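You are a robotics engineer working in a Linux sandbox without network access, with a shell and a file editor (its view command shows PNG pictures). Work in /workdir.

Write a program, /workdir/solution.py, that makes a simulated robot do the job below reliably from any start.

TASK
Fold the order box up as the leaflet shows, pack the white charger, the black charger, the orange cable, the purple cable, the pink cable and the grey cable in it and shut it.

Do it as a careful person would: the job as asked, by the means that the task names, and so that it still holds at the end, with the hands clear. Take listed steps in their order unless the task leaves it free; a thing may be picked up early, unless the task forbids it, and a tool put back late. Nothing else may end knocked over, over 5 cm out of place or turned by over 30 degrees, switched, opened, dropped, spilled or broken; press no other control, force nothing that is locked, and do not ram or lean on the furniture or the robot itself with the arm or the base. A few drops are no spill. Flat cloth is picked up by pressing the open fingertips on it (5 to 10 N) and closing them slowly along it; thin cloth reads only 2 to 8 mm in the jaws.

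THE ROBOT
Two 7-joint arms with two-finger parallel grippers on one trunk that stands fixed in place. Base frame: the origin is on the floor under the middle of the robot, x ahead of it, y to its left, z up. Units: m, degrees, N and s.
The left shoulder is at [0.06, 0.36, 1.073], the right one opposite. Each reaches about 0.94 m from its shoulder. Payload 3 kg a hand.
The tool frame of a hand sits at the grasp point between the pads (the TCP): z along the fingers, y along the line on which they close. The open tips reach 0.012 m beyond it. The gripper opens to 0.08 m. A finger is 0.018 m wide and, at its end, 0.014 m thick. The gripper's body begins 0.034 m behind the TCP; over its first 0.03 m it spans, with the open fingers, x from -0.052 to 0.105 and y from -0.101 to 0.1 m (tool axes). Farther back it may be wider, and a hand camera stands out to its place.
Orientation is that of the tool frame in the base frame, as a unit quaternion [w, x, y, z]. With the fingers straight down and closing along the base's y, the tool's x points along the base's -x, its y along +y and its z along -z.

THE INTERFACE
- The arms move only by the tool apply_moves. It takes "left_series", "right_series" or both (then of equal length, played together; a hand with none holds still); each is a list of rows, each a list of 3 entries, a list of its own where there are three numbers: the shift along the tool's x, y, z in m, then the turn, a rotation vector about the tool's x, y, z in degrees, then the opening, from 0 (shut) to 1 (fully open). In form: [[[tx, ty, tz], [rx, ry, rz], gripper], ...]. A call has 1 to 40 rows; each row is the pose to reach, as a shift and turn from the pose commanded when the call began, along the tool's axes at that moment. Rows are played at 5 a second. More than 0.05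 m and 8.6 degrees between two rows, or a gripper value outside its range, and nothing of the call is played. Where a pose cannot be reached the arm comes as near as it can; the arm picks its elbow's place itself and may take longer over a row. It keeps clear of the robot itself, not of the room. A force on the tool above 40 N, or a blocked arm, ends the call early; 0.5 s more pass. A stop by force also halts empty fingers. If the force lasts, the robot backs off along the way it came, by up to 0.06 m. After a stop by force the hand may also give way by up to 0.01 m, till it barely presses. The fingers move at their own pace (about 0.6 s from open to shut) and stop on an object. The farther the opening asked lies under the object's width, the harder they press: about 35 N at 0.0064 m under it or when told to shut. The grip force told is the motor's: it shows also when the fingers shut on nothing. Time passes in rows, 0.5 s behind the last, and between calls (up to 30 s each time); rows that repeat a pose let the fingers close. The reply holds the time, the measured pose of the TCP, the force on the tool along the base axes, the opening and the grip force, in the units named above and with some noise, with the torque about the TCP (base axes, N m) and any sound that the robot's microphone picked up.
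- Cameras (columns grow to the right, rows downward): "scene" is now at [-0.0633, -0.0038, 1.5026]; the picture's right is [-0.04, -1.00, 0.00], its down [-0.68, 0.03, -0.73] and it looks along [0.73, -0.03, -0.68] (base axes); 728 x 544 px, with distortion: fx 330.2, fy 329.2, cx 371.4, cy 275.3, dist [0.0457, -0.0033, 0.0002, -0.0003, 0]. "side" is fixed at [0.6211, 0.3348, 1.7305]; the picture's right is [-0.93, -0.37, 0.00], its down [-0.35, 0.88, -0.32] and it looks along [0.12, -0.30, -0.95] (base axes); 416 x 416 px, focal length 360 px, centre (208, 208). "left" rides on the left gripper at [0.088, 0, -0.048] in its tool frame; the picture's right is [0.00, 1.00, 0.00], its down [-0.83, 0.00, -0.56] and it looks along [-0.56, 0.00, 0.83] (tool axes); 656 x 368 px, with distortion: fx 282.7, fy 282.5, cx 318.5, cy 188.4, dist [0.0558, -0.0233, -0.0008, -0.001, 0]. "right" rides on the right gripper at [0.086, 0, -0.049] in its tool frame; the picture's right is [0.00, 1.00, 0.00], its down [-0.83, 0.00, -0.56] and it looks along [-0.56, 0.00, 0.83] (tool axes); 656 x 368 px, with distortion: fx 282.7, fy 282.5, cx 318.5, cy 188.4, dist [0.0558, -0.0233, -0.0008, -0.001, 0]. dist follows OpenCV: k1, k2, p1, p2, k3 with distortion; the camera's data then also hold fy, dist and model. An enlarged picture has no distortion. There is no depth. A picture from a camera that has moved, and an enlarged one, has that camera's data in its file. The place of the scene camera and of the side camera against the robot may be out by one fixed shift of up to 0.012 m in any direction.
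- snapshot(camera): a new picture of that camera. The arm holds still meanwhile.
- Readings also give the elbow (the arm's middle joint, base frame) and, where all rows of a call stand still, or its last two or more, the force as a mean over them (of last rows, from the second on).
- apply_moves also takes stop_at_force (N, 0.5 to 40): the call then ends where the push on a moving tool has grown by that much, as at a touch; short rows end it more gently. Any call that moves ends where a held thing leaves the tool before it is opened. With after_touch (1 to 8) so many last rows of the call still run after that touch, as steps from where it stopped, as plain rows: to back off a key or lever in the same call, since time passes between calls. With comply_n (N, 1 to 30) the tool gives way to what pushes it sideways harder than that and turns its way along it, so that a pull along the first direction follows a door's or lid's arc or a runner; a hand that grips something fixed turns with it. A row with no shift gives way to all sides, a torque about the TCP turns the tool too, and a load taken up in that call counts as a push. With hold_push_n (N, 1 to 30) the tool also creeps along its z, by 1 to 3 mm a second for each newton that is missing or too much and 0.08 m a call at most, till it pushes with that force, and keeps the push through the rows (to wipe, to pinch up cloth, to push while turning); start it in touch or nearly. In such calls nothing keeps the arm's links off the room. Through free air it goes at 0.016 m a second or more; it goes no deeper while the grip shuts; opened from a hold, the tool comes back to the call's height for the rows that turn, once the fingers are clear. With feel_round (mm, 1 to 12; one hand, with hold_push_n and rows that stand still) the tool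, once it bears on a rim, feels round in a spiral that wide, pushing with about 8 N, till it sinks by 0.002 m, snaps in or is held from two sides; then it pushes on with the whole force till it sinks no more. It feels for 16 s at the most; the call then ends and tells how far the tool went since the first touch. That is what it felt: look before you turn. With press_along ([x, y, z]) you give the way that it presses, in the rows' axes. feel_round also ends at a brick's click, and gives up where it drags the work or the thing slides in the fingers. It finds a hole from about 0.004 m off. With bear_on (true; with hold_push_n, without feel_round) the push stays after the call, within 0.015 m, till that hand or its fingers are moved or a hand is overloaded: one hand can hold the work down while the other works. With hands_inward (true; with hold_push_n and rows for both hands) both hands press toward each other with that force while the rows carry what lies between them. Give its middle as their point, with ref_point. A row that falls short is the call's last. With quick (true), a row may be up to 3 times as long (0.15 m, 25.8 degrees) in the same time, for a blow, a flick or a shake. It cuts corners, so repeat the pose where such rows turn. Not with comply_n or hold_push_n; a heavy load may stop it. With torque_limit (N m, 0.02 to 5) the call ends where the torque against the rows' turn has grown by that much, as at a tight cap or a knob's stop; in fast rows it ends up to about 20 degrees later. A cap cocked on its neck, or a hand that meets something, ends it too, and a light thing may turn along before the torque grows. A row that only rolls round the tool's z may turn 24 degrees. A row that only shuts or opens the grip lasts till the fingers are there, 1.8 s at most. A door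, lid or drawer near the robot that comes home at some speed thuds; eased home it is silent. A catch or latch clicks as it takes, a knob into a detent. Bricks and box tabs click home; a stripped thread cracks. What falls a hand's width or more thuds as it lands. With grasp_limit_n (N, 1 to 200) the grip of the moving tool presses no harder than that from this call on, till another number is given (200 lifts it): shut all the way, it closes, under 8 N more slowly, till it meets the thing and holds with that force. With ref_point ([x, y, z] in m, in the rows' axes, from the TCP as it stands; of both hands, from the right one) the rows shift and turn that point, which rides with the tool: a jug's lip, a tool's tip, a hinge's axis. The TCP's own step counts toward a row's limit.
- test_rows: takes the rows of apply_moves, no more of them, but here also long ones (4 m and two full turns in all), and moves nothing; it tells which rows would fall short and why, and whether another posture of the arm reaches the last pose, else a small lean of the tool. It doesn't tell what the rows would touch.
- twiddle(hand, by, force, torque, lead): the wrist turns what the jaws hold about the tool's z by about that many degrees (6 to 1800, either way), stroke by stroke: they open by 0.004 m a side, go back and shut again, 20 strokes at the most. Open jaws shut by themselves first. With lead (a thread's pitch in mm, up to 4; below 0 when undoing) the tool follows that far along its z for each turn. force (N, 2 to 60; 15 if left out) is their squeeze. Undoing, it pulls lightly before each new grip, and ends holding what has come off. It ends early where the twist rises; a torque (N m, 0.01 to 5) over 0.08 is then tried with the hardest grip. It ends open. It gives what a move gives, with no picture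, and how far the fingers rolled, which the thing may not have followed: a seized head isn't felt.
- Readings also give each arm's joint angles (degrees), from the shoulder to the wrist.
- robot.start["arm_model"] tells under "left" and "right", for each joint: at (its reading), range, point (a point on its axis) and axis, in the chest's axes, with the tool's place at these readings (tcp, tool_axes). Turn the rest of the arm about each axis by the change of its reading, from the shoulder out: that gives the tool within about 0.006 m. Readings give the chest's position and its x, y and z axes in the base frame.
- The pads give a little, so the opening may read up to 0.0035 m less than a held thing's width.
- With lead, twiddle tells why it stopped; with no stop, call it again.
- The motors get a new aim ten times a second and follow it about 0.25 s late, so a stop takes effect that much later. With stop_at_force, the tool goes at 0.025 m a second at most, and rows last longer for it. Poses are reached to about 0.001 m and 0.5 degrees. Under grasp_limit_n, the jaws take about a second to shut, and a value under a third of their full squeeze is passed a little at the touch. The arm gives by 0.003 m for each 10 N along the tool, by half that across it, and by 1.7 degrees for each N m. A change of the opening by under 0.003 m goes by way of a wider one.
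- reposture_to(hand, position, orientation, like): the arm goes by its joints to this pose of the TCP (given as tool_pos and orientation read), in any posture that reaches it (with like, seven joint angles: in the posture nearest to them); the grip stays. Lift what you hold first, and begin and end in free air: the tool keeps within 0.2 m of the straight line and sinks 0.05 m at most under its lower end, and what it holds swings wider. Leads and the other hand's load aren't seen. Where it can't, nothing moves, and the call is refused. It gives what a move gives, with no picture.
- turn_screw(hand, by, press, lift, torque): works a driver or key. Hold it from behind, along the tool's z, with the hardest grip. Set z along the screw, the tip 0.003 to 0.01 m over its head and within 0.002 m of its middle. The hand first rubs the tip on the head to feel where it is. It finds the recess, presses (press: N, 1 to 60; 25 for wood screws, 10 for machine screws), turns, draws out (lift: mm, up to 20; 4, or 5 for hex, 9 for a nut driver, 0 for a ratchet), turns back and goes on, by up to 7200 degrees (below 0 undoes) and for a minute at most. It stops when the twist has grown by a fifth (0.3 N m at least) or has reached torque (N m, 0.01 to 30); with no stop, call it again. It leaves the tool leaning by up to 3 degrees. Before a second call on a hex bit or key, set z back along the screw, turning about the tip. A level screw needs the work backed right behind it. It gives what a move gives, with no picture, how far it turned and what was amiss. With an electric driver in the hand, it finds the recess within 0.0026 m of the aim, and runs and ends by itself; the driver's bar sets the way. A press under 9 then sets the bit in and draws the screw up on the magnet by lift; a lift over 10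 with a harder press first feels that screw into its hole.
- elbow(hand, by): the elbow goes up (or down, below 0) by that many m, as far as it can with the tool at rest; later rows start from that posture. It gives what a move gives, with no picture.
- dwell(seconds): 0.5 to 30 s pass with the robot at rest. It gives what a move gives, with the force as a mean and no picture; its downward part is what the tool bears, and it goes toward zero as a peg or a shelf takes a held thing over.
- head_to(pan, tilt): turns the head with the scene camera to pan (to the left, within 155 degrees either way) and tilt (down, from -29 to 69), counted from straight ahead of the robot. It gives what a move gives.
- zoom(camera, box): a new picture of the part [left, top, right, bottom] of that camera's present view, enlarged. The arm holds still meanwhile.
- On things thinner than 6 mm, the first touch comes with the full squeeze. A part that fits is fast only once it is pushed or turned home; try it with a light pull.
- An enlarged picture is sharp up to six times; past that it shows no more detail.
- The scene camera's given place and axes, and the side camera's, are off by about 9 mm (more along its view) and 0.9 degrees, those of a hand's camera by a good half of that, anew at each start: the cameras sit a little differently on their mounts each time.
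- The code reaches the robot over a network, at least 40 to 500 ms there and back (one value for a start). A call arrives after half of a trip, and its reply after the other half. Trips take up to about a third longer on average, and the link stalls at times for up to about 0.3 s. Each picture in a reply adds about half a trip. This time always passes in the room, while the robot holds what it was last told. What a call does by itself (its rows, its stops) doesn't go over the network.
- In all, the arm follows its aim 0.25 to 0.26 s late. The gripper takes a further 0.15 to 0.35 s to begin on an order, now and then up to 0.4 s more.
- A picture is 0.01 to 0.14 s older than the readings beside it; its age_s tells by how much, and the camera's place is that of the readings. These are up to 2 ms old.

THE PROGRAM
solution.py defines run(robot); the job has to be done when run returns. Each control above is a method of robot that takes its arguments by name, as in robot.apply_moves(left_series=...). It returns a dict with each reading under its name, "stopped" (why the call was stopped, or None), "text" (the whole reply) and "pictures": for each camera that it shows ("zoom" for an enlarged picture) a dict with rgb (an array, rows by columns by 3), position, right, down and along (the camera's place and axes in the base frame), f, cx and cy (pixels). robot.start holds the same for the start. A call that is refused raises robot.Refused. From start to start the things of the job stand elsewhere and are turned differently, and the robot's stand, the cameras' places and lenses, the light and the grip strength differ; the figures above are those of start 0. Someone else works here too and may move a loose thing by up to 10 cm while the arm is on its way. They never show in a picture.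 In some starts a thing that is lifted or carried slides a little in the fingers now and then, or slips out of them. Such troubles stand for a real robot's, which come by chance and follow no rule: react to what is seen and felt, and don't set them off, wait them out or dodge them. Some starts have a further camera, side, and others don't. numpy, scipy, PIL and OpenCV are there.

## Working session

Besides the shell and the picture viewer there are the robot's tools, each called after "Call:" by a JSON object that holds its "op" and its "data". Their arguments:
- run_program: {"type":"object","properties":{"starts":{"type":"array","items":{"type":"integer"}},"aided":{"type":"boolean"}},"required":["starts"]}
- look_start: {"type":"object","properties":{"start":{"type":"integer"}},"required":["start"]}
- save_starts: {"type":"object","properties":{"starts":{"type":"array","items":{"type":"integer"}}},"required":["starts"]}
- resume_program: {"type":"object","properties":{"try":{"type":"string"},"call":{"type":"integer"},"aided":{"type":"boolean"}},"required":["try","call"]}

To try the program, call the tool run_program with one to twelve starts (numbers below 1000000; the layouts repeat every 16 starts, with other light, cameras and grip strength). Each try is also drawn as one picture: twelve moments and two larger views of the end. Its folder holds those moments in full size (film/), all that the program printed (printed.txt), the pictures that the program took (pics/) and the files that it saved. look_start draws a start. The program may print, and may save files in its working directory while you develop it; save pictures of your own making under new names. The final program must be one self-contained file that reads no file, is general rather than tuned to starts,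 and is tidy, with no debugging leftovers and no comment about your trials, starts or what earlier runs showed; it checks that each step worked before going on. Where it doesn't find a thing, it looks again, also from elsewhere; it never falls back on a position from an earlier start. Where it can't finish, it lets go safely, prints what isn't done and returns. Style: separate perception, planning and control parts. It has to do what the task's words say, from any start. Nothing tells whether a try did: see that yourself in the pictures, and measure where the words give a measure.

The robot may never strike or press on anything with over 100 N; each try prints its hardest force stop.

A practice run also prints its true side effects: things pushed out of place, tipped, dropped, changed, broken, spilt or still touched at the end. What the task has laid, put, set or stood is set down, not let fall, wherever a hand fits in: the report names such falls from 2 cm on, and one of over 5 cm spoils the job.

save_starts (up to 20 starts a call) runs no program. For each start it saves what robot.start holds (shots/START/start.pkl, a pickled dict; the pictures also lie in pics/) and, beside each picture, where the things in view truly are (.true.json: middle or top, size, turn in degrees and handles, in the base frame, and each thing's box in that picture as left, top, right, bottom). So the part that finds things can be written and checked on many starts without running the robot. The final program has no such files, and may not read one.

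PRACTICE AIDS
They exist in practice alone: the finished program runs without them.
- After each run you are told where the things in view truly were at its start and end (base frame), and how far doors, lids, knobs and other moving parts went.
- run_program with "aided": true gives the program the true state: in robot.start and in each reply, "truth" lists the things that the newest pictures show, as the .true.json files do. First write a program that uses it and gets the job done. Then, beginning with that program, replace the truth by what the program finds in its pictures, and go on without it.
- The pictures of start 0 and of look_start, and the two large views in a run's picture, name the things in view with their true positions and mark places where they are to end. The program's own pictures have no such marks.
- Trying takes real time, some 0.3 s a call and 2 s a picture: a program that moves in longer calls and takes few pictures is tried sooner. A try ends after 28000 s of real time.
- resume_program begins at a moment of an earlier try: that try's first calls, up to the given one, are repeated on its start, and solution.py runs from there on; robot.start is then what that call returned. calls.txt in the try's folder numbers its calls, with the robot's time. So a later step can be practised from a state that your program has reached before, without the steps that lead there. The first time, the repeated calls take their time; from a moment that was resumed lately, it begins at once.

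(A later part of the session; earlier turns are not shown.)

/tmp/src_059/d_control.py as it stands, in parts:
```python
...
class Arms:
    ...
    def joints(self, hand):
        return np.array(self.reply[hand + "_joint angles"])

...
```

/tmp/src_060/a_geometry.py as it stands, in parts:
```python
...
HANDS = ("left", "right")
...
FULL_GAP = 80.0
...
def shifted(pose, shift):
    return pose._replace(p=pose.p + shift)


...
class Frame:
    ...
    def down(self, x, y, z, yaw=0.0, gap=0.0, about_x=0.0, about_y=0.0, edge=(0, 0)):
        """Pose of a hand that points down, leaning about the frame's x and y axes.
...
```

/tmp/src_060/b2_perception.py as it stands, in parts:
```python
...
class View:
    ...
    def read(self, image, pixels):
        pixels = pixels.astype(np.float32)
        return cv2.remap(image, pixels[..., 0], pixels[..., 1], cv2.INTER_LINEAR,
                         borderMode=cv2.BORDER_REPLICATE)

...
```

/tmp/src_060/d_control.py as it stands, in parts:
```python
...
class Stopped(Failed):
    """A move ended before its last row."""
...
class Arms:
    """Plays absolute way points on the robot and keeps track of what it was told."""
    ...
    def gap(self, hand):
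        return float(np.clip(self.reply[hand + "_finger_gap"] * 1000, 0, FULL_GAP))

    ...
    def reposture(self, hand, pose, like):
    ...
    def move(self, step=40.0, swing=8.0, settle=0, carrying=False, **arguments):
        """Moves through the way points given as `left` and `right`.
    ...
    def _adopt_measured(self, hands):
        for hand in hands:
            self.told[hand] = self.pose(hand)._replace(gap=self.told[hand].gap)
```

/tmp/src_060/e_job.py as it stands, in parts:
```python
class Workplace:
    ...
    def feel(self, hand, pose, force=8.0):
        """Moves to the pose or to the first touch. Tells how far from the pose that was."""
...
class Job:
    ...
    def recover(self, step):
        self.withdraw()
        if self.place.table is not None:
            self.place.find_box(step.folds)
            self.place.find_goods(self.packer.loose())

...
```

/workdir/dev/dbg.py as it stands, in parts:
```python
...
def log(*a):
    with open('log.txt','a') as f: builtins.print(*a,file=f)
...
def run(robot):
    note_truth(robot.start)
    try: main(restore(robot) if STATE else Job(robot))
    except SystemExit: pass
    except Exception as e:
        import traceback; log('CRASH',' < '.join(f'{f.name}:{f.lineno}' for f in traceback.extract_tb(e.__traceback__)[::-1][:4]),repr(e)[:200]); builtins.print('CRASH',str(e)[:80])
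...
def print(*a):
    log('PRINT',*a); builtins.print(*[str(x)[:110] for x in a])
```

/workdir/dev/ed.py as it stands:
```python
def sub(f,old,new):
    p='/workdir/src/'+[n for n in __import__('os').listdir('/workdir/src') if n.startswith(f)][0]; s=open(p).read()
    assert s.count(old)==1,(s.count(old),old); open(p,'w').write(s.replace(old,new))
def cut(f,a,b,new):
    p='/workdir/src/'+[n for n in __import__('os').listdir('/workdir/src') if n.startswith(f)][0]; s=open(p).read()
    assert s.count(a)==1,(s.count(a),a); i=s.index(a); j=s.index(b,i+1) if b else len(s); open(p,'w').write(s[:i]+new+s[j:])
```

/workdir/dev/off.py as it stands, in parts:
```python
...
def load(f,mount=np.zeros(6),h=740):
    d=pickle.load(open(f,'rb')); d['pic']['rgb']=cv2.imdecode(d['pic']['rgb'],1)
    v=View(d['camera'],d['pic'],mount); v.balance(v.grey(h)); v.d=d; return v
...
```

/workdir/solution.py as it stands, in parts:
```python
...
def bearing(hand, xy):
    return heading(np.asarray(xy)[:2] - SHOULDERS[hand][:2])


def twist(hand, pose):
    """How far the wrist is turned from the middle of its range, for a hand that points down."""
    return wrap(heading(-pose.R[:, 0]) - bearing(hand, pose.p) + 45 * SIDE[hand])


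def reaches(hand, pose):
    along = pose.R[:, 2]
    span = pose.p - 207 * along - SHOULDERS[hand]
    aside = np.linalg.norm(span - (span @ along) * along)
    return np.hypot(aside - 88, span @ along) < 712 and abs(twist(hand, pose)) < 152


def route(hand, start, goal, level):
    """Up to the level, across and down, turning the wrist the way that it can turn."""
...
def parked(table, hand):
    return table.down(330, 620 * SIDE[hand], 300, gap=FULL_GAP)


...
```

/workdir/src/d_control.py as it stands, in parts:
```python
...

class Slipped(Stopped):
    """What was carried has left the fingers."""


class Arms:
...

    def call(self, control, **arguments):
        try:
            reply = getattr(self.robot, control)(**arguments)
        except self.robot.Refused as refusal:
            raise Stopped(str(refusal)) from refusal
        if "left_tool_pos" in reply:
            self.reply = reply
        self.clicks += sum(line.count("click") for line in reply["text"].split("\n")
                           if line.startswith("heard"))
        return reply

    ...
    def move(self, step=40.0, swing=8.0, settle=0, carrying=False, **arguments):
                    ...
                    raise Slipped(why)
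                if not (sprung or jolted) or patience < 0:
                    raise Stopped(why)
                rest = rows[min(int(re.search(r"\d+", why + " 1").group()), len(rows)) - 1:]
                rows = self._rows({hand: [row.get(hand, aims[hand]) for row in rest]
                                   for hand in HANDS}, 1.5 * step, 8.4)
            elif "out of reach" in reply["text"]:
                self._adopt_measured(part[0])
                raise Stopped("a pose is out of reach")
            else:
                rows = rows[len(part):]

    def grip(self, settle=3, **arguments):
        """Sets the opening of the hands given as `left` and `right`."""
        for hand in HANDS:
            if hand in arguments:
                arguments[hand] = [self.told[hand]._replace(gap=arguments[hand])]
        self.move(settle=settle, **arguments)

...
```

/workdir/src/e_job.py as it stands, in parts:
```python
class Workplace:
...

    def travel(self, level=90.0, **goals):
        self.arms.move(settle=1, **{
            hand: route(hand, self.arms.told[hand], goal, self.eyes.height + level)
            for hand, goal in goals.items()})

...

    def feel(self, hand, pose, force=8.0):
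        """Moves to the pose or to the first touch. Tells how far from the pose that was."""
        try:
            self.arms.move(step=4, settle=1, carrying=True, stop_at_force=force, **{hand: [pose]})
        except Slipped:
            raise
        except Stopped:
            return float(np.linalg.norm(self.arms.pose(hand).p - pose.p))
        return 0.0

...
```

```bash
cd /workdir && grep -E ' l:|==|!!|PRINT' runs/061_start97/log.txt | sed -E 's/B[0-9]+,[-0-9]+,[-0-9]+//; s/ g[0-9.]+//g; s/ F-?[01],-?[01],-?[01]\b//g' | cut -c1-330 | head -60; echo; grep -E ' l:' runs/061_start103/log.txt | sed -E 's/B[0-9]+,[-0-9]+,[-0-9]+//; s/ g[0-9.]+//g; s/ r:.*//' | tail -18
```

```text
== find the things @2
3 t5 park:1418   | l:-323,483,320 J-12,-34,-30,150,-18,63,-29 r:-366,-757,321 J-18,-33,-25,150,-15,62,-32
5 t9 survey:1518   | l:-83,147,212 J12,6,-5,131,1,44,17
7 t12 survey:1518   | l:-58,114,212 J10,10,1,125,0,45,-40
9 t15 survey:1518   | l:1,102,211 J3,19,8,111,-3,50,-98
11 t18 measure_table:1542   | l:-21,45,62 J18,34,-2,113,3,33,-31
12 t22 measure_table:1543   | l:-22,47,16 J18,40,-2,112,3,28,-32
    !! ["stopped in row 14 (left hand): the force on the tool changed by as much as was asked; the commanded pose now lies on the row's line, as far along as the tool got"]
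13 t23 measure_table:1545   | l:-22,47,15 F-3,1,7 J18,40,-2,112,3,28,-32
14 t28 park:1418   | l:-326,478,313 J-14,-35,-28,151,-18,61,-29
== make room @23
    !! ["stopped in row 10 (right hand): the force on the tool changed by as much as was asked; the commanded pose now lies on the row's line, as far along as the tool got"]
    !! ["stopped in row 10 (right hand): the force on the tool changed by as much as was asked; the commanded pose now lies on the row's line, as far along as the tool got"]
    !! ["stopped in row 10 (right hand): the force on the tool changed by as much as was asked; the commanded pose now lies on the row's line, as far along as the tool got"]
65 t146 aim:1582   | l:134,-25,164 J18,54,-1,59,1,66,-0
67 t150 pick:1593   | l:202,-46,52 J18,73,-1,49,0,38,3
68 t153 pick:1595   | l:201,-47,18 J18,78,-1,44,0,38,3
69 t154 pick:1598   | l:201,-47,19 J18,78,-1,44,0,38,3
70 t156 pick:1599   | l:201,-48,50 J18,73,-1,49,0,38,3
71 t160 bring:1606   | l:4,-348,50 J47,71,-8,53,-4,40,34
72 t163 bring:1607   | l:5,-347,19 F0,-1,3 J47,76,-8,48,-4,39,35
73 t165 release:1613   | l:5,-347,17 J47,76,-8,48,-4,39,35
74 t166 release:1616   | l:-19,-341,83 J50,61,-9,67,-5,36,36
75 t173 park:1418   | l:-323,485,311 J8,-44,-48,149,-34,68,-16
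    !! ["stopped in row 10 (right hand): the force on the tool changed by as much as was asked; the commanded pose now lies on the row's line, as far along as the tool got"]
== lay out the blank @87
88 t208 slide_blank:1761   | l:-48,354,123 J112,-36,-124,121,-51,48,-67 r:-113,-161,126 J13,30,24,110,-24,47,-40
91 t210 slide_blank:1764   | l:-51,355,24 J121,-46,-136,118,-62,41,-60 r:-112,-160,26 J16,42,19,108,-30,39,-36
92 t212 slide_blank:1765   | l:-51,349,14 F0,5,0 J122,-48,-137,118,-64,40,-58 r:-112,-151,14 F-1,-5,1 J18,44,19,106,-30,39,-35
93 t218 slide_blank:1767   | l:-50,350,14 F0,5,1 J127,-35,-136,141,-70,32,-19 r:-113,-150,14 F-2,-5,0 J4,38,18,119,-36,30,-56
94 t220 slide_blank:1770   | l:-49,356,21 J126,-33,-135,142,-68,31,-21 r:-112,-159,22 J3,37,19,120,-36,30,-58
95 t222 blank_in_place:1773   | l:-51,356,124 J101,-15,-105,150,-39,34,-42 r:-112,-158,122 J-2,24,26,123,-26,39,-65
== raise the sides @97
98 t226 raise_sides:1788   | l:52,44,85 J156,-66,-119,87,-50,70,-116 r:-160,-24,82 J22,25,15,128,-13,29,28
99 t227 raise_sides:1789   | l:52,44,26 J158,-72,-122,85,-54,66,-116 r:-157,-24,25 J22,34,14,123,-13,29,28
100 t229 raise_sides:1790   | l:51,45,16 F-8,5,24 J159,-72,-123,85,-54,66,-116
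101 t231 raise_sides:1791   | l:52,45,16 F0,2,21 J159,-73,-123,84,-54,65,-116 r:-149,-25,9 F-9,-1,3 J23,37,13,119,-14,29,28
102 t240 raise_sides:1792  LS=74 | l:51,45,17 F4,1,20 J159,-73,-123,84,-55,65,-116 r:-143,-23,80 J26,26,9,129,-24,17,38
103 t241 raise_sides:1793  LS=73 | l:51,47,22 J158,-72,-122,85,-54,66,-116
104 t243 raise_sides:1788  LS=73 | l:157,26,83 J164,-79,-113,64,-69,75,-120 r:-57,-44,84 J22,34,10,115,-22,22,31
105 t245 raise_sides:1789  LS=73 | l:155,25,26 J164,-82,-117,66,-75,68,-116 r:-57,-45,25 J24,41,7,112,-24,16,34
107 t249 raise_sides:1791  LS=73 | l:149,25,14 F17,1,0 J162,-84,-116,69,-78,67,-113 r:-56,-46,16 F-9,-4,25 J25,42,6,112,-25,16,34
108 t252 raise_sides:1792  LS=73 RS=114 | l:90,22,48 F2,0,3 J164,-97,-91,57,-76,96,-121 r:-56,-46,16 F-8,-3,24 J25,42,6,112,-24,16,34
    !! ['left hand out of reach, approached as far as the arm can: row 14 (row 14: joint 1, 2 at its end (1 is at the shoulder); short by 0.006 m and 5.0 degrees)']
PRINT Trouble while trying to raise the sides: a pose is out of reach.
109 t253 let_go:1426  LS=73 RS=106 | l:96,22,50 F2,0,1 J164,-97,-91,56,-76,97,-121 r:-54,-45,17 F0,0,6 J25,42,6,112,-24,15,34
    !! ['left hand out of reach, approached as far as the arm can: row 1 (row 1: joint 1 at its end (1 is at the shoulder); short by 0.003 m and 0.0 degrees)']
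PRINT Trouble while trying to raise the sides: a pose is out of reach.
110 t254 let_go:1426  LS=73 RS=56 | l:127,24,60 J164,-95,-93,56,-74,97,-121 r:-31,-47,33 J25,39,6,114,-24,16,34
    !! ['left hand out of reach, approached as far as the arm can: row 2 (row 2: joint 1 at its end (1 is at the shoulder); short by 0.009 m and 0.0 degrees)']
PRINT Trouble while trying to raise the sides: a pose is out of reach.
111 t255 let_go:1426  LS=73 RS=56 | l:130,26,67 J164,-94,-92,56,-74,97,-121 r:-34,-49,49 J24,37,7,116,-24,17,34
    !! ['left hand out of reach, approached as far as the arm can: row 2 (row 2: joint 1 at its end (1 is at the shoulder); short by 0.009 m and 0.0 degrees)']
PRINT Trouble while trying to raise the sides: a pose is out of reach.
112 t256 let_go:1426  LS=73 RS=56 | l:132,28,72 J164,-94,-92,56,-74,97,-121 r:-36,-49,57 J24,36,8,116,-23,18,33
    !! ['left hand out of reach, approached as far as the arm can: row 1 (row 1: joint 1 at its end (1 is at the shoulder); short by 0.003 m and 0.0 degrees)']
PRINT Trouble while trying to raise the sides: a pose is out of reach.
113 t257 let_go:1426  LS=73 RS=56 | l:135,28,81 J164,-93,-92,56,-73,98,-121 r:-39,-48,75 J23,33,8,118,-22,19,33
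    !! ['left hand out of reach, approached as far as the arm can: row 2 (row 2: joint 1 at its end (1 is at the shoulder); short by 0.008 m and 0.0 degrees)']
PRINT Trouble while trying to raise the sides: a pose is out of reach.

14 t30 park:1418   | l:-430,487,314 F0,0,0 J-16,-34,-27,150,-17,61,-30
97 t215 slide_blank:1761   | l:-54,358,123 F1,0,0 J3,32,-12,107,1,40,-101
100 t217 slide_blank:1764   | l:-52,358,25 F-1,-1,0 J2,44,-11,104,3,32,-102
101 t220 slide_blank:1765   | l:-51,349,13 F0,4,0 J2,45,-10,104,3,31,-101
102 t226 slide_blank:1767   | l:-49,349,14 F1,6,-1 J22,24,-17,149,7,10,-73
103 t228 slide_blank:1770   | l:-50,357,21 F0,0,0 J21,23,-18,150,6,10,-74
104 t230 blank_in_place:1773   | l:-48,359,123 F0,0,0 J30,3,-30,152,-10,28,-64
107 t234 raise_sides:1788   | l:54,46,85 F0,-1,0 J22,42,-2,92,10,56,-148
108 t235 raise_sides:1789   | l:54,44,26 F0,0,-1 J22,49,0,90,10,51,-148
109 t237 raise_sides:1790   | l:54,45,16 F-7,4,22 J22,50,0,89,10,50,-148
110 t240 raise_sides:1791   | l:54,45,16 F1,1,19 J22,50,0,89,10,50,-147
111 t248 raise_sides:1792  LS=74 | l:53,45,16 F5,1,19 J22,50,0,89,10,50,-147
112 t250 raise_sides:1793  LS=73 | l:52,46,22 F1,0,-1 J21,49,0,90,10,50,-148
113 t252 raise_sides:1788  LS=73 | l:158,25,83 F1,0,0 J22,55,-4,70,4,54,-146
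114 t253 raise_sides:1789  LS=73 | l:158,26,26 F1,0,0 J24,60,-6,72,5,45,-145
116 t257 raise_sides:1791  LS=73 RS=3 | l:149,25,16 F15,2,0 J24,59,-7,76,4,42,-143
117 t266 raise_sides:1792  LS=73 RS=75 RFE=-3 RBE=-3 | l:136,22,82 F0,0,0 J19,57,-1,65,7,66,-147
119 t272 look_from_ends:1778  RFE=-3 RBE=-3 | l:3,183,114 F0,0,0 J28,18,-13,133,29,26,-82
```

```bash
cd /workdir && cat > dev/t14.py <<'E'
import glob,pickle,numpy as np,collections
np.set_printoptions(precision=0,suppress=True,linewidth=200)
R=collections.defaultdict(list)
for f in glob.glob('/workdir/runs/05[6-9]_*/v*.pkl'):
    d=pickle.load(open(f,'rb')); r=d['reply']
    for h in('left','right'):
        p=np.array(r[h+'_tool_pos']); w=d['where'][0].split(':')[0]
        if w=='__init__': continue
        R[(h,'park' if abs(p[1])>0.6 and p[0]<0.35 else w)].append(r[h+'_joint angles'])
for k in sorted(R):
    a=np.array(R[k]); print(k,len(a),a.min(0),a.max(0))
E
python3 dev/t14.py; for s in 97 103; do python3 -c "
import pickle,glob
f=sorted(glob.glob('/workdir/runs/061_start$s/st*.pk'))[-1]; print(pickle.load(open(f,'rb'))['table'][0])"; done; for d in runs/05*_start{1,17}; do python3 -c "
import pickle,glob
f=sorted(glob.glob('$d/st*.pk'))[-1]; print('$d',pickle.load(open(f,'rb'))['table'][0])" 2>/dev/null; done
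```

```text
('left', 'blank_in_place') 16 [ 13.   2. -50. 152. -12.  27. -65.] [ 50.   3. -13. 153.  -7.  28. -62.]
('left', 'crease_lid') 3 [-32.  14.  26. 120.  36.  88.  64.] [-29.  15.  28. 121.  37.  88.  65.]
('left', 'crease_wings') 33 [-50.  49.  32. 117.  38.  85. -30.] [-47.  51.  34. 119.  41.  87. -24.]
('left', 'fold_front') 23 [ -15.   25.  -14.  113.    1.   10. -103.] [ 39.  40.  34. 133.  53.  28. -47.]
('left', 'lid_creased') 8 [-32.  14.  26. 119.  36.  88.  64.] [-29.  16.  28. 121.  37.  88.  65.]
('left', 'look_from_ends') 112 [  1.  16. -35. 132.  12.  22. -90.] [ 51.  22.  14. 136.  42.  31. -69.]
('left', 'park') 467 [-60. -40. -42. 148. -28.  58. -51.] [  3. -29.  15. 152.   8.  67. -20.]
('left', 'pick') 1 [13. 55.  7. 58. -6. 67.  2.] [13. 55.  7. 58. -6. 67.  2.]
('left', 'slide_blank') 48 [ -14.    2.  -67.   78.  -12.   27. -125.] [ 68.  48.  -3. 153.  16.  50. -62.]
('left', 'survey') 48 [  -9.   -1.  -20.   86.  -12.   41. -108.] [ 37.  35.  19. 140.   8.  60.  33.]
('left', 'swing_lid') 48 [ -52.   40.   26.   90.   46.   78. -114.] [-27.  44.  33. 127.  62.  87.  40.]
('left', 'tuck_flap') 51 [ -3.  22.  14. 112. -72.   7. -38.] [  9.  40.  28. 128. -54.  14. -20.]
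('left', 'wings_inside') 24 [-28.  43.  26.  89.  60.  86.  39.] [-27.  45.  27.  92.  61.  87.  40.]
('right', 'aim') 90 [-34.   3. -42.  49. -42.  33. -61.] [ 52.  64.  62. 143.  29.  74.  67.]
('right', 'blank_in_place') 16 [-39.  20. -10. 120. -61.  35. -79.] [ 34.  46.  66. 126.  -4.  57. -44.]
('right', 'crease_lid') 3 [-38.  22.  59. 120. -30.  50. -31.] [-34.  26.  63. 121. -26.  51. -27.]
('right', 'crease_wings') 33 [-17.  29.  15. 154. 123.  77. -77.] [  7.  38.  34. 156. 130.  88. -62.]
('right', 'fold_front') 23 [-117.  -63.   28.   93.  -36.   45.  -34.] [  5.  48. 121.  99.  61.  61.  29.]
('right', 'hold_tray') 8 [-15.  54.  24.  86. -57.  29. -38.] [  5.  69.  51.  90. -16.  41. -18.]
('right', 'lid_creased') 8 [-46.  14.  29. 118. -45.  46. -42.] [ -7.  38.  74. 122. -10.  58. -19.]
('right', 'look_from_ends') 112 [-126.  -48.    8.   94.  -53.   43. -118.] [ 14.  63. 140. 100.  51.  59. -60.]
('right', 'look_into_box') 100 [ 28.  36. -36.  86.  -7.  54.  40.] [64. 43. 10. 90. 28. 59. 59.]
('right', 'pack') 24 [ 26.  43. -45.  78.  -7.  54.  32.] [64. 55.  9. 83. 41. 64. 56.]
('right', 'park') 174 [-160.  -65.  -59.  146.  -52.   58.  -60.] [ 28.  63. 124. 152.  19.  85.  -1.]
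('right', 'pick') 69 [-105.  -37.  -69.   50.  -34.   34.  -58.] [ 78.  64. 119. 142.  42.  74.  68.]
('right', 'slide_blank') 48 [-112.  -35.   -5.   71.  -60.   37.  -98.] [ 36.  61. 142. 128.  23.  71.  -5.]
('right', 'survey') 48 [ -4.  14.   9.  70. -27.  46. -82.] [ 28.  50.  33. 120.  -4.  68.  55.]
('right', 'swing_lid') 48 [   7.    9.  -14.  137.  109.   73. -140.] [ 38.  22.  -1. 162. 135.  91.  18.]
('right', 'tuck_flap') 51 [  5.  48. -10.  88.  98.  71.  34.] [ 16.  56.   0.  95. 108.  82.  40.]
('right', 'turn_tray') 3 [ -9.  62.  40.  88. -45.  34. -25.] [ -7.  63.  42.  88. -40.  36. -22.]
('right', 'wings_inside') 24 [  9.  10.  -8. 136. 109.  73.  17.] [ 14.  12.  -3. 139. 111.  75.  18.]
545.0
539.0
runs/057_start17 539.0
```

```bash
cd /workdir && cat > /tmp/e.py <<'E'
exec(open('/workdir/dev/ed.py').read())
sub('d_','''    def call(self, control''','''    def joints(self, hand):
        return np.array(self.reply[hand + "_joint angles"])

    def call(self, control''')
sub('d_','''class Slipped(Stopped):''','''class OutOfReach(Stopped):
    """An arm came only near to its pose."""


class Slipped(Stopped):''')
sub('d_','raise Stopped("a pose is out of reach")','raise OutOfReach("a pose is out of reach")')
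sub('d_','''    def grip(self, settle''','''    def retreat(self, **arguments):
        """A move away from the work, which goes on where the arm falls short of a row."""
        for _ in range(12):
            with suppress(OutOfReach):
                self.move(**arguments)
                return
            arguments["step"] = 40.0

    def grip(self, settle''')
cut('e_','    def travel(self','    def feel(self','''    def aloft(self, pose):
        return shifted(pose, Z * max(self.eyes.height + 250 - pose.p[2], 0))

    def travel(self, level=90.0, **goals):
        """Moves empty hands. A shoulder that has come round on the way is turned back."""
        arms = self.arms
        arms.move(settle=1, **{hand: route(hand, arms.told[hand], goal, self.eyes.height + level)
                               for hand, goal in goals.items()})
        for hand, goal in goals.items():
            if shoulder_reversed(arms.joints(hand)):
                arms.retreat(**{hand: [self.aloft(goal)]})
                arms.reposture(hand, self.aloft(goal), elbow_up(hand, goal))
                arms.move(settle=1, **{hand: [goal]})

    def park(self, *hands):
        arms, goals = self.arms, {hand: parked(self.top, hand) for hand in hands}
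        for hand in hands:
            pose = arms.told[hand]
            if pose.R[2, 2] > -0.6 or shoulder_reversed(arms.joints(hand)):
                back = shifted(pose, -40 * pose.R[:, 2])
                for goal in (back, self.aloft(back)):
                    arms.retreat(**{hand: [goal]})
                arms.reposture(hand, goals[hand], self.PARKED)
        arms.move(settle=1, **{
            hand: route(hand, arms.told[hand], goal, self.eyes.height + 200)
            for hand, goal in goals.items() if np.linalg.norm(arms.told[hand].p - goal.p) > 25})
        for hand in hands:
            if abs(arms.joints(hand) - self.PARKED)[:3].max() > 15:
                arms.reposture(hand, goals[hand], self.PARKED)

    def let_go(self):
        """Opens fingers that grip, and draws the hands back from the work."""
        arms = self.arms
        with suppress(OutOfReach):
            arms.grip(**{hand: min(arms.gap(hand) + 16, FULL_GAP) for hand in HANDS
                         if arms.gap(hand) > arms.told[hand].gap + 1.5})
        arms.retreat(step=10, grasp_limit_n=200, **{
            hand: [shifted(pose, -60 * pose.R[:, 2])] for hand, pose in arms.told.items()
            if pose.p[2] < self.eyes.height + 240})

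''')
sub('c1','''def reaches(hand''','''def shoulder_reversed(joints):
    """With the upper arm turned half round, the shoulder soon meets its end stops."""
    return abs(joints[2]) > 85


def elbow_up(hand, pose):
    """Rough joint angles of the usual posture, for a hand that points down."""
    return bearing(hand, pose.p), 25, 0, 115, 0, 45, twist(hand, pose)


def reaches(hand''')
E
python3 /tmp/e.py; cat > dev/t15.py <<'E'
exec(open('/workdir/dev/off.py').read())
for f in sorted(glob.glob('/workdir/runs/061_start103/v*.pkl'))[2:30:2]:
    r=pickle.load(open(f,'rb'))['reply']; a=Arms.__new__(Arms); a.reply=r
    for h in HANDS:
        if a.pose(h).p[0]>400: print(h,a.joints(h).round(),np.round(elbow_up(h,a.pose(h))))
E
python3 dev/t15.py; ls runs/061_start97/st*
```

```text
left [ 17.  21.  -7. 108.   3.  51.  19.] [-11.  25.   0. 115.   0.  45.  66.]
left [  5.  35.  11.  86.  -7.  59. -93.] [-13.  25.   0. 115.   0.  45. -52.]
right [ 14.  39.  21.  84. -15.  60. -12.] [ 30.  25.   0. 115.   0.  45. -25.]
right [-10.  13.  27. 131. -10.  38. -43.] [ 17.  25.   0. 115.   0.  45.   6.]
right [-12.   6.  23. 140.  -4.  34. -48.] [ 12.  25.   0. 115.   0.  45.   6.]
right [ -6.  24.  24. 116. -13.  43.   7.] [ 17.  25.   0. 115.   0.  45. -43.]
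right [ -7.  48.  25.  75. -21.  62. -39.] [ 11.  25.   0. 115.   0.  45.   4.]
left [   3.   32.  -12.  107.    1.   40. -101.] [  9.  25.   0. 115.   0.  45. -57.]
right [ 18.  32.  14. 106. -16.  48. -45.] [ 30.  25.   0. 115.   0.  45.  12.]
left [ 30.   3. -30. 152. -10.  28. -64.] [  1.  25.   0. 115.   0.  45. -28.]
right [  6.  22.  18. 124. -21.  37. -68.] [ 23.  25.   0. 115.   0.  45.  40.]
left [ 28.  18. -13. 133.  29.  26. -82.] [-15.  25.   0. 115.   0.  45. -12.]
right [ -9.  42.  34. 100. -17.  45. -78.] [ 22.  25.   0. 115.   0.  45.  40.]
runs/061_start97/st002.pk
runs/061_start97/st023.pk
runs/061_start97/st087.pk
runs/061_start97/st097.pk
```

```bash
cd /workdir && cat > /tmp/e.py <<'E'
exec(open('/workdir/dev/ed.py').read())
cut('c1','def elbow_up(','def reaches(','''def elbow_up(joints):
    """The usual posture of an arm whose hand points down, with the wrist turned as it is."""
    return 10, 25, 0, 115, 0, 45, joints[6]


''')
sub('e_','elbow_up(hand, goal)','elbow_up(arms.joints(hand))')
E
python3 /tmp/e.py; cat > dev/xrec.py <<'E'
def main(job):
    p=job.place; p.arms._adopt_measured(HANDS); job.recover(job.steps[0]); log('worked',job.steps[0].worked()); job.run()
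E
dev/mk from=061_start97:97 stop="fold in the back"; grep -n "^9[5-9] \|^10[6-9] " runs/061_start97/calls.txt
```

```text
95:95 221.6 s apply_moves
96:96 221.7 s snapshot
97:97 222.0 s snapshot
98:98 225.7 s apply_moves
99:99 226.9 s apply_moves
106:106 246.5 s apply_moves
107:107 248.9 s apply_moves
108:108 252.3 s apply_moves
109:109 253.1 s apply_moves
```

Call:
{"op": "resume_program", "data": {"try": "061_start97", "call": 97, "aided": true}}

```text
start 97: the program ran to its end; ended at 308 s after 30 calls; force stops 0; side effects: none; picture: runs/062_start97/film.png
truly, at the start (base frame, m): order box middle [0.669, 0.149, 0.741], turned 2.0 degrees; white charger middle [0.869, 0.11, 0.752], turned 164.0 degrees; order box inside top [0.669, 0.15, 0.743], turned 2.0 degrees; black charger middle [0.734, -0.145, 0.752], turned -77.0 degrees; orange cable middle [0.653, -0.133, 0.749], turned -156.0 degrees; purple cable middle [0.727, -0.284, 0.749], turned -46.0 degrees; pink cable middle [0.868, -0.15, 0.749], turned 40.0 degrees; grey cable middle [0.833, -0.068, 0.749], turned -165.0 degrees; order box left back ear middle [0.548, 0.255, 0.741], turned to 0.0 degrees (shut 90.0, open 0.0); order box left side middle [0.553, 0.144, 0.741], turned to 0.0 degrees (shut 90.0, open 0.0); order box back wall middle [0.665, 0.26, 0.741], turned to -0.0 degrees (shut 90.0, open 0.0); order box left lid wing middle [0.554, 0.365, 0.741], turned to 0.0 degrees (shut 90.0, open 0.0); order box left front ear middle [0.558, 0.031, 0.741], turned to -0.0 degrees (shut 90.0, open 0.0); order box lid middle [0.66, 0.367, 0.741], turned to 0.0 degrees (shut 90.0, open 0.0); order box front wall middle [0.674, 0.037, 0.741], turned to -0.0 degrees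 (shut 90.0, open 0.0); order box wall top middle [0.675, 0.008, 0.741], turned to -0.0 degrees (shut 90.0, open 0.0)
truly, at the end (base frame, m): order box middle [0.635, 0.044, 0.742], turned 18.0 degrees; white charger middle [0.601, -0.316, 0.752], turned 155.0 degrees; order box inside top [0.634, 0.046, 0.743], turned 18.0 degrees; black charger middle [0.68, -0.329, 0.752], turned -92.0 degrees; orange cable middle [0.636, -0.26, 0.749], turned -168.0 degrees; purple cable middle [0.727, -0.284, 0.749], turned -46.0 degrees; pink cable middle [0.694, -0.404, 0.749], turned -29.0 degrees; grey cable middle [0.792, -0.319, 0.749], turned -132.0 degrees; order box inner wall middle [0.687, -0.116, 0.742], turned to -0.0 degrees (shut 90.0, open 0.0); order box wall top middle [0.678, -0.089, 0.742], turned to -0.0 degrees (shut 90.0, open 0.0); order box lid middle [0.566, 0.251, 0.741], turned to 0.0 degrees (shut 90.0, open 0.0); order box front wall middle [0.669, -0.062, 0.742], turned to 0.0 degrees (shut 90.0, open 0.0); order box right front ear middle [0.727, -0.013, 0.773], turned to 90.7 degrees (shut 90.0, open 0.0); order box left front ear middle [0.593, -0.057, 0.774], turned to 90.1 degrees (shut 90.0, open 0.0); order box back wall middle [0.6, 0.15, 0.742], turned to -0.0 degrees (shut 90.0, open 0.0); order box right back ear middle [0.695, 0.181, 0.765], turned to -4.4 degrees (shut 90.0, open 0.0)
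truly, parts that move: order box left back ear turns from 90 (shut) to 0 (open) degrees: 0 at the start, -0.6 to 0 on the way, -0.6 at the end; order box left side turns from 90 (shut) to 0 (open) degrees: 0 at the start, -0.1 to 73.3 on the way, 73.1 at the end; order box back wall turns from 90 (shut) to 0 (open) degrees: -0 at the start, -0.1 to 0.1 on the way, -0 at the end; order box left lid wing turns from 90 (shut) to 0 (open) degrees: 0 at the start, 0 to 0 on the way, 0 at the end; order box left front ear turns from 90 (shut) to 0 (open) degrees: -0 at the start, -0.7 to 136.4 on the way, 90.1 at the end; order box lid turns from 90 (shut) to 0 (open) degrees: 0 at the start, 0 to 0.1 on the way, 0 at the end; order box front wall turns from 90 (shut) to 0 (open) degrees: -0 at the start, -0 to -0 on the way, 0 at the end; order box wall top turns from 90 (shut) to 0 (open) degrees: -0 at the start, -0 to -0 on the way, -0 at the end
```

```bash
cd /workdir && dev/lg 97 | head -12; dev/mk from=061_start97:97 x=xrec stop="crease the back"
```

```text
== raise the sides @97
98 t226 raise_sides:1827 B637,45,18 | l:52,44,85 J156,-67,-118,87,-51,70,-115 r:-160,-24,82 J21,25,15,128,-12,29,28
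99 t227 retreat:1373 B637,45,18 | l:52,43,253 J153,-56,-108,84,-42,84,-117
100 t232 raise_sides:1827 B637,45,18 | l:52,44,250 J11,31,12,86,1,73,-141
101 t234 raise_sides:1827 B637,45,18 | l:54,46,83 J11,44,12,90,-1,56,-141
102 t235 raise_sides:1828 B637,45,18 | l:52,46,25 J11,50,12,89,-2,51,-141 r:-159,-25,24 J22,34,13,123,-14,28,28
103 t237 raise_sides:1829 B638,44,18 | l:52,45,16 F-7,5,23 J12,52,12,88,-3,50,-141
104 t239 raise_sides:1830 B641,45,18 | l:51,45,17 F-1,2,20 J12,52,11,88,-3,50,-141 r:-150,-24,9 F-7,-1,4 J23,37,13,120,-14,28,28
105 t248 raise_sides:1831 B643,45,18 LS=73 | l:52,45,16 F4,1,19 J12,52,11,88,-3,50,-141 r:-143,-23,80 J26,26,9,129,-24,17,38
106 t249 raise_sides:1832 B638,44,18 LS=73 | l:51,46,22 J11,51,12,89,-3,51,-141
107 t251 raise_sides:1827 B638,44,18 LS=73 | l:158,26,83 J14,57,7,68,-8,56,-140 r:-55,-45,83 J22,34,10,115,-22,22,31
108 t253 raise_sides:1828 B638,44,18 LS=73 | l:156,25,26 J15,61,6,70,-10,46,-138 r:-55,-45,24 J25,41,6,112,-24,17,34
```

Call:
{"op": "resume_program", "data": {"try": "061_start97", "call": 108, "aided": true}}

```text
start 97: the program ran to its end; ended at 391 s after 82 calls; force stops 0; side effects: none; picture: runs/063_start97/film.png
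truly, at the start (base frame, m): order box middle [0.669, 0.149, 0.741], turned 2.0 degrees; white charger middle [0.869, 0.11, 0.752], turned 164.0 degrees; order box inside top [0.669, 0.15, 0.743], turned 2.0 degrees; black charger middle [0.734, -0.145, 0.752], turned -77.0 degrees; orange cable middle [0.653, -0.133, 0.749], turned -156.0 degrees; purple cable middle [0.727, -0.284, 0.749], turned -46.0 degrees; pink cable middle [0.868, -0.15, 0.749], turned 40.0 degrees; grey cable middle [0.833, -0.068, 0.749], turned -165.0 degrees; order box left back ear middle [0.548, 0.255, 0.741], turned to 0.0 degrees (shut 90.0, open 0.0); order box left side middle [0.553, 0.144, 0.741], turned to 0.0 degrees (shut 90.0, open 0.0); order box back wall middle [0.665, 0.26, 0.741], turned to -0.0 degrees (shut 90.0, open 0.0); order box left lid wing middle [0.554, 0.365, 0.741], turned to 0.0 degrees (shut 90.0, open 0.0); order box left front ear middle [0.558, 0.031, 0.741], turned to -0.0 degrees (shut 90.0, open 0.0); order box lid middle [0.66, 0.367, 0.741], turned to 0.0 degrees (shut 90.0, open 0.0); order box front wall middle [0.674, 0.037, 0.741], turned to -0.0 degrees (shut 90.0, open 0.0); order box wall top middle [0.675, 0.008, 0.741], turned to -0.0 degrees (shut 90.0, open 0.0)
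truly, at the end (base frame, m): order box middle [0.297, -0.062, 0.065], turned -169.0 degrees; white charger middle [0.601, -0.316, 0.752], turned 155.0 degrees; order box inside top [0.297, -0.06, 0.064], turned -169.0 degrees; black charger middle [0.68, -0.329, 0.752], turned -92.0 degrees; orange cable middle [0.636, -0.26, 0.749], turned -168.0 degrees; purple cable middle [0.727, -0.284, 0.749], turned -46.0 degrees; pink cable middle [0.694, -0.404, 0.749], turned -29.0 degrees; grey cable middle [0.792, -0.319, 0.749], turned -132.0 degrees
truly, parts that move: order box left back ear turns from 90 (shut) to 0 (open) degrees: 0 at the start, -0.6 to 0 on the way, -0.6 at the end; order box left side turns from 90 (shut) to 0 (open) degrees: 0 at the start, -0.1 to 75.1 on the way, 73.3 at the end; order box back wall turns from 90 (shut) to 0 (open) degrees: -0 at the start, -0.1 to 0.1 on the way, -0.1 at the end; order box left lid wing turns from 90 (shut) to 0 (open) degrees: 0 at the start, 0 to 0 on the way, 0 at the end; order box left front ear turns from 90 (shut) to 0 (open) degrees: -0 at the start, -0.6 to 135 on the way, 91.5 at the end; order box lid turns from 90 (shut) to 0 (open) degrees: 0 at the start, 0 to 0.1 on the way, 0.1 at the end; order box front wall turns from 90 (shut) to 0 (open) degrees: -0 at the start, -0 to 0.4 on the way, 0.2 at the end; order box wall top turns from 90 (shut) to 0 (open) degrees: -0 at the start, -0 to -0 on the way, -0 at the end
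Not done yet: fold in the front ears.
Not done yet: fold in the front ears.
Trouble while trying to fold in the front ears: the box is not where it was, or not as it should be.
Trouble while trying to fold in the front ears: the box is not to be seen.
Trouble while trying to fold in the front ears: the box is not to be seen.
Trouble while trying to fold in the front ears: the box is not to be seen.
Not done: fold in the front ears; fold in the back ears; fold the front wall; crease the back wall and the fla
```

```bash
cd /workdir && dev/lg 97 | head -64
```

```text
98 t254 let_go:1463 B638,46,19 LS=73 RS=114 | l:89,22,47 F2,0,4 J164,-97,-91,57,-76,97,-120 r:-57,-45,16 F-8,-4,24 J25,42,6,112,-24,16,34
99 t255 retreat:1373 B605,37,18 LS=73 RS=62 | l:127,23,55 J164,-96,-91,56,-76,98,-121 r:-27,-48,21 J25,41,6,113,-24,16,34
 !! ['left hand out of reach,approached as far as the arm can: row 2 (row 2: joint 1,2 at its end (1 is at the shoulder); short by 0.006 m and 0 degrees)']
100 t256 retreat:1373 B605,37,18 LS=73 RS=60 | l:130,25,62 J164,-94,-93,56,-73,96,-121 r:-30,-47,48 J24,37,7,115,-24,17,34
 !! ['left hand out of reach,approached as far as the arm can: row 1 (row 1: joint 1 at its end (1 is at the shoulder); short by 0.016 m and 0 degrees)']
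101 t256 retreat:1373 B605,37,18 LS=73 RS=60 | l:131,25,66 J164,-94,-93,56,-73,97,-121 r:-32,-49,62 F0,-2,-1 J24,35,8,116,-23,18,33
 !! ['left hand out of reach,approached as far as the arm can: row 1 (row 1: joint 1 at its end (1 is at the shoulder); short by 0.018 m and 0 degrees)']
102 t257 retreat:1373 B605,37,18 LS=73 RS=60 | l:134,27,71 J164,-94,-93,56,-73,97,-121 r:-35,-48,75 J23,33,9,117,-22,19,32
 !! ['left hand out of reach,approached as far as the arm can: row 1 (row 1: joint 1 at its end (1 is at the shoulder); short by 0.033 m and 1 degrees)']
103 t258 retreat:1373 B605,37,18 LS=73 RS=60 | l:134,26,74 J164,-93,-92,56,-73,98,-122 r:-35,-48,76 J24,33,8,118,-23,19,33
 !! ['left hand out of reach,approached as far as the arm can: row 1 (row 1: joint 1 at its end (1 is at the shoulder); short by 0.032 m and 1 degrees)']
104 t259 retreat:1373 B605,37,18 LS=73 RS=60 | l:135,26,78 J164,-93,-92,55,-73,98,-122 r:-34,-48,75 J23,33,9,117,-22,19,33
 !! ['left hand out of reach,approached as far as the arm can: row 1 (row 1: joint 1 at its end (1 is at the shoulder); short by 0.027 m and 0 degrees)']
105 t259 retreat:1373 B605,37,18 LS=73 RS=60 | l:137,28,82 J164,-93,-92,56,-72,98,-121 r:-34,-48,75 J23,33,8,117,-22,19,33
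 !! ['left hand out of reach,approached as far as the arm can: row 1 (row 1: joint 1 at its end (1 is at the shoulder); short by 0.026 m and 0 degrees)']
106 t260 retreat:1373 B605,37,18 LS=73 RS=60 | l:137,28,82 J164,-93,-92,56,-72,98,-121 r:-34,-48,75 J23,33,9,117,-22,19,32
 !! ['left hand out of reach,approached as far as the arm can: row 1 (row 1: joint 1 at its end (1 is at the shoulder); short by 0.022 m and 1 degrees)']
107 t261 retreat:1373 B605,37,18 LS=73 RS=60 | l:138,28,84 J164,-93,-92,55,-72,98,-121 r:-34,-48,75 J23,33,8,117,-22,19,33
 !! ['left hand out of reach,approached as far as the arm can: row 1 (row 1: joint 1 at its end (1 is at the shoulder); short by 0.022 m and 1 degrees)']
108 t262 retreat:1373 B605,37,18 LS=73 RS=60 | l:138,28,85 J164,-93,-92,55,-72,98,-121 r:-34,-48,75 J23,33,8,117,-22,19,33
 !! ['left hand out of reach,approached as far as the arm can: row 1 (row 1: joint 1 at its end (1 is at the shoulder); short by 0.021 m and 1 degrees)']
109 t262 retreat:1373 B605,37,18 LS=73 RS=60 | l:138,28,86 J163,-93,-92,56,-72,98,-121 r:-35,-48,76 J24,33,8,118,-23,19,33
 !! ['left hand out of reach,approached as far as the arm can: row 1 (row 1: joint 1 at its end (1 is at the shoulder); short by 0.02 m and 1 degrees)']
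110 t263 retreat:1373 B605,37,18 LS=73 RS=60 | l:138,28,87 J163,-92,-92,56,-72,98,-121 r:-34,-48,74 J23,33,8,117,-22,19,33
 !! ['left hand out of reach,approached as far as the arm can: row 1 (row 1: joint 1 at its end (1 is at the shoulder); short by 0.019 m and 1 degrees)']
111 t264 retreat:1373 B605,37,18 LS=73 RS=60 | l:140,29,92 J163,-92,-92,56,-72,98,-121
 !! ['left hand out of reach,approached as far as the arm can: row 1 (row 1: joint 1 at its end (1 is at the shoulder); short by 0.035 m and 0 degrees)']
112 t265 retreat:1373 B605,37,18 LS=73 RS=60 | l:141,29,96 J164,-92,-92,56,-72,98,-122
 !! ['left hand out of reach,approached as far as the arm can: row 1 (row 1: joint 1 at its end (1 is at the shoulder); short by 0.031 m and 0 degrees)']
113 t266 retreat:1373 B605,37,18 LS=73 RS=60 | l:143,29,99 J164,-92,-92,55,-72,99,-122
 !! ['left hand out of reach,approached as far as the arm can: row 1 (row 1: joint 1 at its end (1 is at the shoulder); short by 0.026 m and 0 degrees)']
114 t266 retreat:1373 B605,37,18 LS=73 RS=60 | l:144,31,104 J164,-91,-91,54,-72,99,-122
 !! ['left hand out of reach,approached as far as the arm can: row 1 (row 1: joint 1 at its end (1 is at the shoulder); short by 0.023 m and 0 degrees)']
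115 t267 retreat:1373 B605,37,18 LS=73 RS=60 | l:145,31,106 J164,-91,-91,54,-72,99,-122
 !! ['left hand out of reach,approached as far as the arm can: row 1 (row 1: joint 1 at its end (1 is at the shoulder); short by 0.02 m and 0 degrees)']
116 t268 retreat:1373 B605,37,18 LS=73 RS=60 | l:147,31,109 J164,-91,-91,55,-72,99,-122
 !! ['left hand out of reach,approached as far as the arm can: row 1 (row 1: joint 1 at its end (1 is at the shoulder); short by 0.018 m and 0 degrees)']
117 t269 retreat:1373 B605,37,18 LS=73 RS=60 | l:146,31,110 J164,-91,-91,55,-71,99,-122
 !! ['left hand out of reach,approached as far as the arm can: row 1 (row 1: joint 1 at its end (1 is at the shoulder); short by 0.015 m and 1 degrees)']
118 t270 retreat:1373 B605,37,18 LS=73 RS=60 | l:147,31,112 J164,-90,-91,54,-71,99,-122
 !! ['left hand out of reach,approached as far as the arm can: row 1 (row 1: joint 1 at its end (1 is at the shoulder); short by 0.013 m and 0 degrees)']
119 t270 retreat:1373 B605,37,18 LS=73 RS=60 | l:146,31,114 J164,-90,-91,54,-71,99,-122
 !! ['left hand out of reach,approached as far as the arm can: row 1 (row 1: joint 1 at its end (1 is at the shoulder); short by 0.013 m and 0 degrees)']
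120 t271 retreat:1373 B605,37,18 LS=73 RS=60 | l:148,32,116 J164,-90,-91,54,-71,100,-122
 !! ['left hand out of reach,approached as far as the arm can: row 1 (row 1: joint 1 at its end (1 is at the shoulder); short by 0.012 m and 0 degrees)']
121 t272 retreat:1373 B605,37,18 LS=73 RS=60 | l:148,32,116 J164,-90,-91,54,-71,100,-122
 !! ['left hand out of reach,approached as far as the arm can: row 1 (row 1: joint 1 at its end (1 is at the shoulder); short by 0.009 m and 0 degrees)']
122 t273 retreat:1373 B605,37,18 LS=73 RS=60 | l:148,32,118 J164,-90,-91,54,-71,100,-122
 !! ['left hand out of reach,approached as far as the arm can: row 1 (row 1: joint 1 at its end (1 is at the shoulder); short by 0.009 m and 0 degrees)']
123 t273 retreat:1373 B605,37,18 LS=73 RS=60 | l:149,33,145 J164,-86,-93,54,-67,100,-122
 !! ['left hand out of reach,approached as far as the arm can: row 1 (row 1: joint 1 at its end (1 is at the shoulder); short by 0.006 m and 0 degrees)']
124 t274 retreat:1373 B605,37,18 LS=73 RS=60 | l:149,33,154 J164,-86,-93,54,-66,100,-122
 !! ['left hand out of reach,approached as far as the arm can: row 1 (row 1: joint 1 at its end (1 is at the shoulder); short by 0.027 m and 0 degrees)']
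125 t275 retreat:1373 B605,37,18 LS=73 RS=60 | l:150,35,164 J164,-85,-93,54,-66,101,-121
 !! ['left hand out of reach,approached as far as the arm can: row 1 (row 1: joint 1 at its end (1 is at the shoulder); short by 0.022 m and 1 degrees)']
126 t276 retreat:1373 B605,37,18 LS=73 RS=60 | l:150,35,171 J164,-84,-92,54,-66,102,-121
 !! ['left hand out of reach,approached as far as the arm can: row 1 (row 1: joint 1 at its end (1 is at the shoulder); short by 0.022 m and 0 degrees)']
127 t276 retreat:1373 B605,37,18 LS=73 RS=60 | l:150,36,178 J164,-84,-92,53,-65,102,-121
 !! ['left hand out of reach,approached as far as the arm can: row 1 (row 1: joint 1 at its end (1 is at the shoulder); short by 0.034 m and 1 degrees)']
128 t277 retreat:1373 B605,37,18 LS=73 RS=60 | l:150,36,182 J164,-84,-92,53,-65,102,-121
 !! ['left hand out of reach,approached as far as the arm can: row 1 (row 1: joint 1 at its end (1 is at the shoulder); short by 0.031 m and 0 degrees)']
129 t278 retreat:1373 B605,37,18 LS=73 RS=60 | l:150,36,186 J164,-83,-92,53,-65,103,-121
 !! ['left hand out of reach,approached as far as the arm can: row 1 (row 1: joint 1 at its end (1 is at the shoulder); short by 0.03 m and 0 degrees)']
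130 t279 retreat:1373 B605,37,18 LS=73 RS=60 | l:150,36,190 J164,-83,-92,53,-65,103,-121
```

```bash
cd /workdir && dev/lg 97 '^134 ' | sed -E 's/ J[-0-9,]+//g' | head -70
```

```text
134 t282 retreat:1373 B605,37,18 LS=73 RS=60 | l:149,35,204
 !! ['left hand out of reach,approached as far as the arm can: row 1 (row 1: joint 1 at its end (1 is at the shoulder); short by 0.022 m and 0 degrees)']
135 t288 park:1451 B605,37,18 LS=73 RS=60 | l:-81,640,313
136 t293 park:1452 B605,37,18 | r:-464,-539,311
 FIT s q0.38 [622.8 43.2 740.2] 20.2 err [18.8 -0.4] 2.2 
 ITEMS s whi:0.73[9. 0.]3 bla:0.77[4. 4.]-2 ora:0.79[7. 1.]1 pur:0.78[3. 4.]1 pin:0.77[4. 4.]1 gre:0.82[-1. 5.]-1
139 t302 look_from_ends:1817 B605,37,18 | l:11,184,115 g70.1 r:23,-158,113 g69.8
 FIT l+r q0.48 [603.7 37.4 740.2] 17.5 err [-1.1 0.8] -0.5 
 FIT l+r q1.00 [603.8 37.3 740.2] 17.5 err [-1. 0.7] -0.5 LS:70/73 RS:58/60
worked True
== raise the sides @141
142 t304 look_from_ends:1817 B605,37,18 | l:1,184,114 g70.1 r:-3,-158,114 g69.8
 FIT l+r q1.00 [604.1 37.2 740.2] 17.5 err [-0.8 0.5] -0.5 
 FIT l+r q1.00 [604.1 37.2 740.2] 17.5 err [-0.8 0.5] -0.5 LS:70/73 RS:58/60
== fold in the front ears @144
145 t306 fold_ears:1842 B605,37,18 | l:2,185,25 g70.1
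146 t308 fold_ears:1843 B605,37,18 | l:1,184,16 F-1,1,14 g70
147 t311 fold_ears:1847 B605,37,18 LS=73 | l:1,184,16 F-1,2,14 g70 r:-133,-103,83 g46.4
148 t319 fold_ears:1848 B606,38,18 LS=75 LFE=135 | l:0,184,16 F0,1,14 g70 r:-83,-64,29 g38.2
149 t322 fold_ears:1848 B606,38,18 LS=73 LFE=92 | l:0,184,16 F0,0,12 g70 r:-84,-105,83 g50.2
150 t326 fold_ears:1847 B606,38,18 RS=60 | l:0,184,16 F0,0,13 g70.1 r:125,-105,84 g46
151 t335 fold_ears:1848 B581,38,13 RS=54 | l:8,178,16 F-2,2,14 g70.1 r:107,-72,29 g46.1
152 t337 fold_ears:1848 B581,38,13 RS=54 | l:8,178,16 F-1,2,14 g70.1 r:110,-104,82 g49.2
153 t338 fold_ears:1850 B581,38,13 RS=54 | l:8,177,22 g70.1
154 t341 look_from_ends:1817 B581,38,13 | l:7,178,113 g70.1 r:34,-164,113 g69.8
 FIT l+r q0.85 [579.8 38.1 740.2] 12.1 err [-1.1 0.3] -0.9 
 FIT l+r q0.99 [579.8 38.1 740.2] 12.1 err [-1.1 0.3] -0.9 LS:71/73 RS:52/54 LFE:93/92 RFE:-2/-1
PRINT Not done yet: fold in the front ears.
157 t343 fold_ears:1842 B581,38,13 | l:2,184,26 g70.1
158 t344 fold_ears:1843 B581,38,13 | l:1,183,16 F-2,1,14 g70.1
159 t347 fold_ears:1847 B581,38,13 RS=54 | l:1,183,16 F-1,1,14 g70.1 r:127,-105,82 g45.6
160 t356 fold_ears:1848 B558,40,7 RS=53 | l:4,178,16 F-1,1,15 g70 r:107,-69,29 g46
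161 t358 fold_ears:1848 B558,40,7 RS=53 | l:4,178,16 F-2,1,14 g70 r:111,-102,83 g49.3
162 t360 fold_ears:1850 B558,40,7 RS=53 | l:4,178,22 g70
163 t362 look_from_ends:1817 B558,40,7 | l:4,179,115 g70 r:36,-162,113 g70.4
 FIT l+r q0.88 [556.7 40.2 740.2] 6.6 err [-1.3 0.3] -0.4 
 FIT l+r q1.00 [556.7 40.1 740.2] 6.6 err [-1.3 0.3] -0.4 LS:70/73 RS:51/53 LFE:96/92 RFE:-2/-2
PRINT Not done yet: fold in the front ears.
166 t364 fold_ears:1842 B558,40,7 | l:-1,184,26 g70
167 t366 fold_ears:1843 B558,40,7 | l:-1,184,16 F-2,1,15 g69.5
168 t369 fold_ears:1847 B558,40,7 RS=53 | l:-1,184,16 F-2,-1,14 g69.5 r:127,-105,82 g46.4
169 t377 fold_ears:1848 B535,45,1 RS=51 | l:4,178,16 F-3,1,16 g70.1 r:108,-70,30 g45.8
170 t380 fold_ears:1848 B535,45,1 RS=51 | l:4,178,16 F-2,0,15 g70.1 r:112,-103,83 g49.9
171 t381 fold_ears:1850 B534,45,1 tilt6 RS=51 | l:5,177,22 g70
172 t384 look_from_ends:1817 B298,-62,-169 tilt171 | l:-287,-233,114 g70 r:-261,107,114 g69.7
 !! ['heard: thud,thud']
 FIT l+r q0.00 [556.7 40.1 740.2] 6.6 err [268.7 71.8] 175.6 
 FIT l+r q0.00 [556.7 40.1 740.2] 6.6 err [268.7 71.8] 175.6 LS:120/73 RS:120/51 LFE:96/92 RFE:91/-2
PRINT Trouble while trying to fold in the front ears: the box is not where it was,or not as it should be.
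175 t386 retreat:1373 B298,-62,-169 tilt171 | l:-288,-244,172 g70 r:-260,117,174 g69.7
176 t390 park:1452 B297,-62,-169 tilt171 | l:-164,-662,314 r:76,555,312 g77.6
 FIT s q0.00 [894.3 -9. 740.2] -59.7 err [256. 542.2] 109.3 
PRINT Trouble while trying to fold in the front ears: the box is not to be seen.
 FIT s q0.00 [893.7 -8.2 740.2] -59.9 err [253.2 543. ] 109.1 
PRINT Trouble while trying to fold in the front ears: the box is not to be seen.
 FIT s q0.00 [894. -9.2 740.2] -59.6 err [256.4 541.7] 109.4 
PRINT Trouble while trying to fold in the front ears: the box is not to be seen.
PRINT Not done: fold in the front ears; fold in the back ears; fold the front wall; crease the back wall and the flap; crease the lid's wings; pack the white charger; pack the black charger;
```

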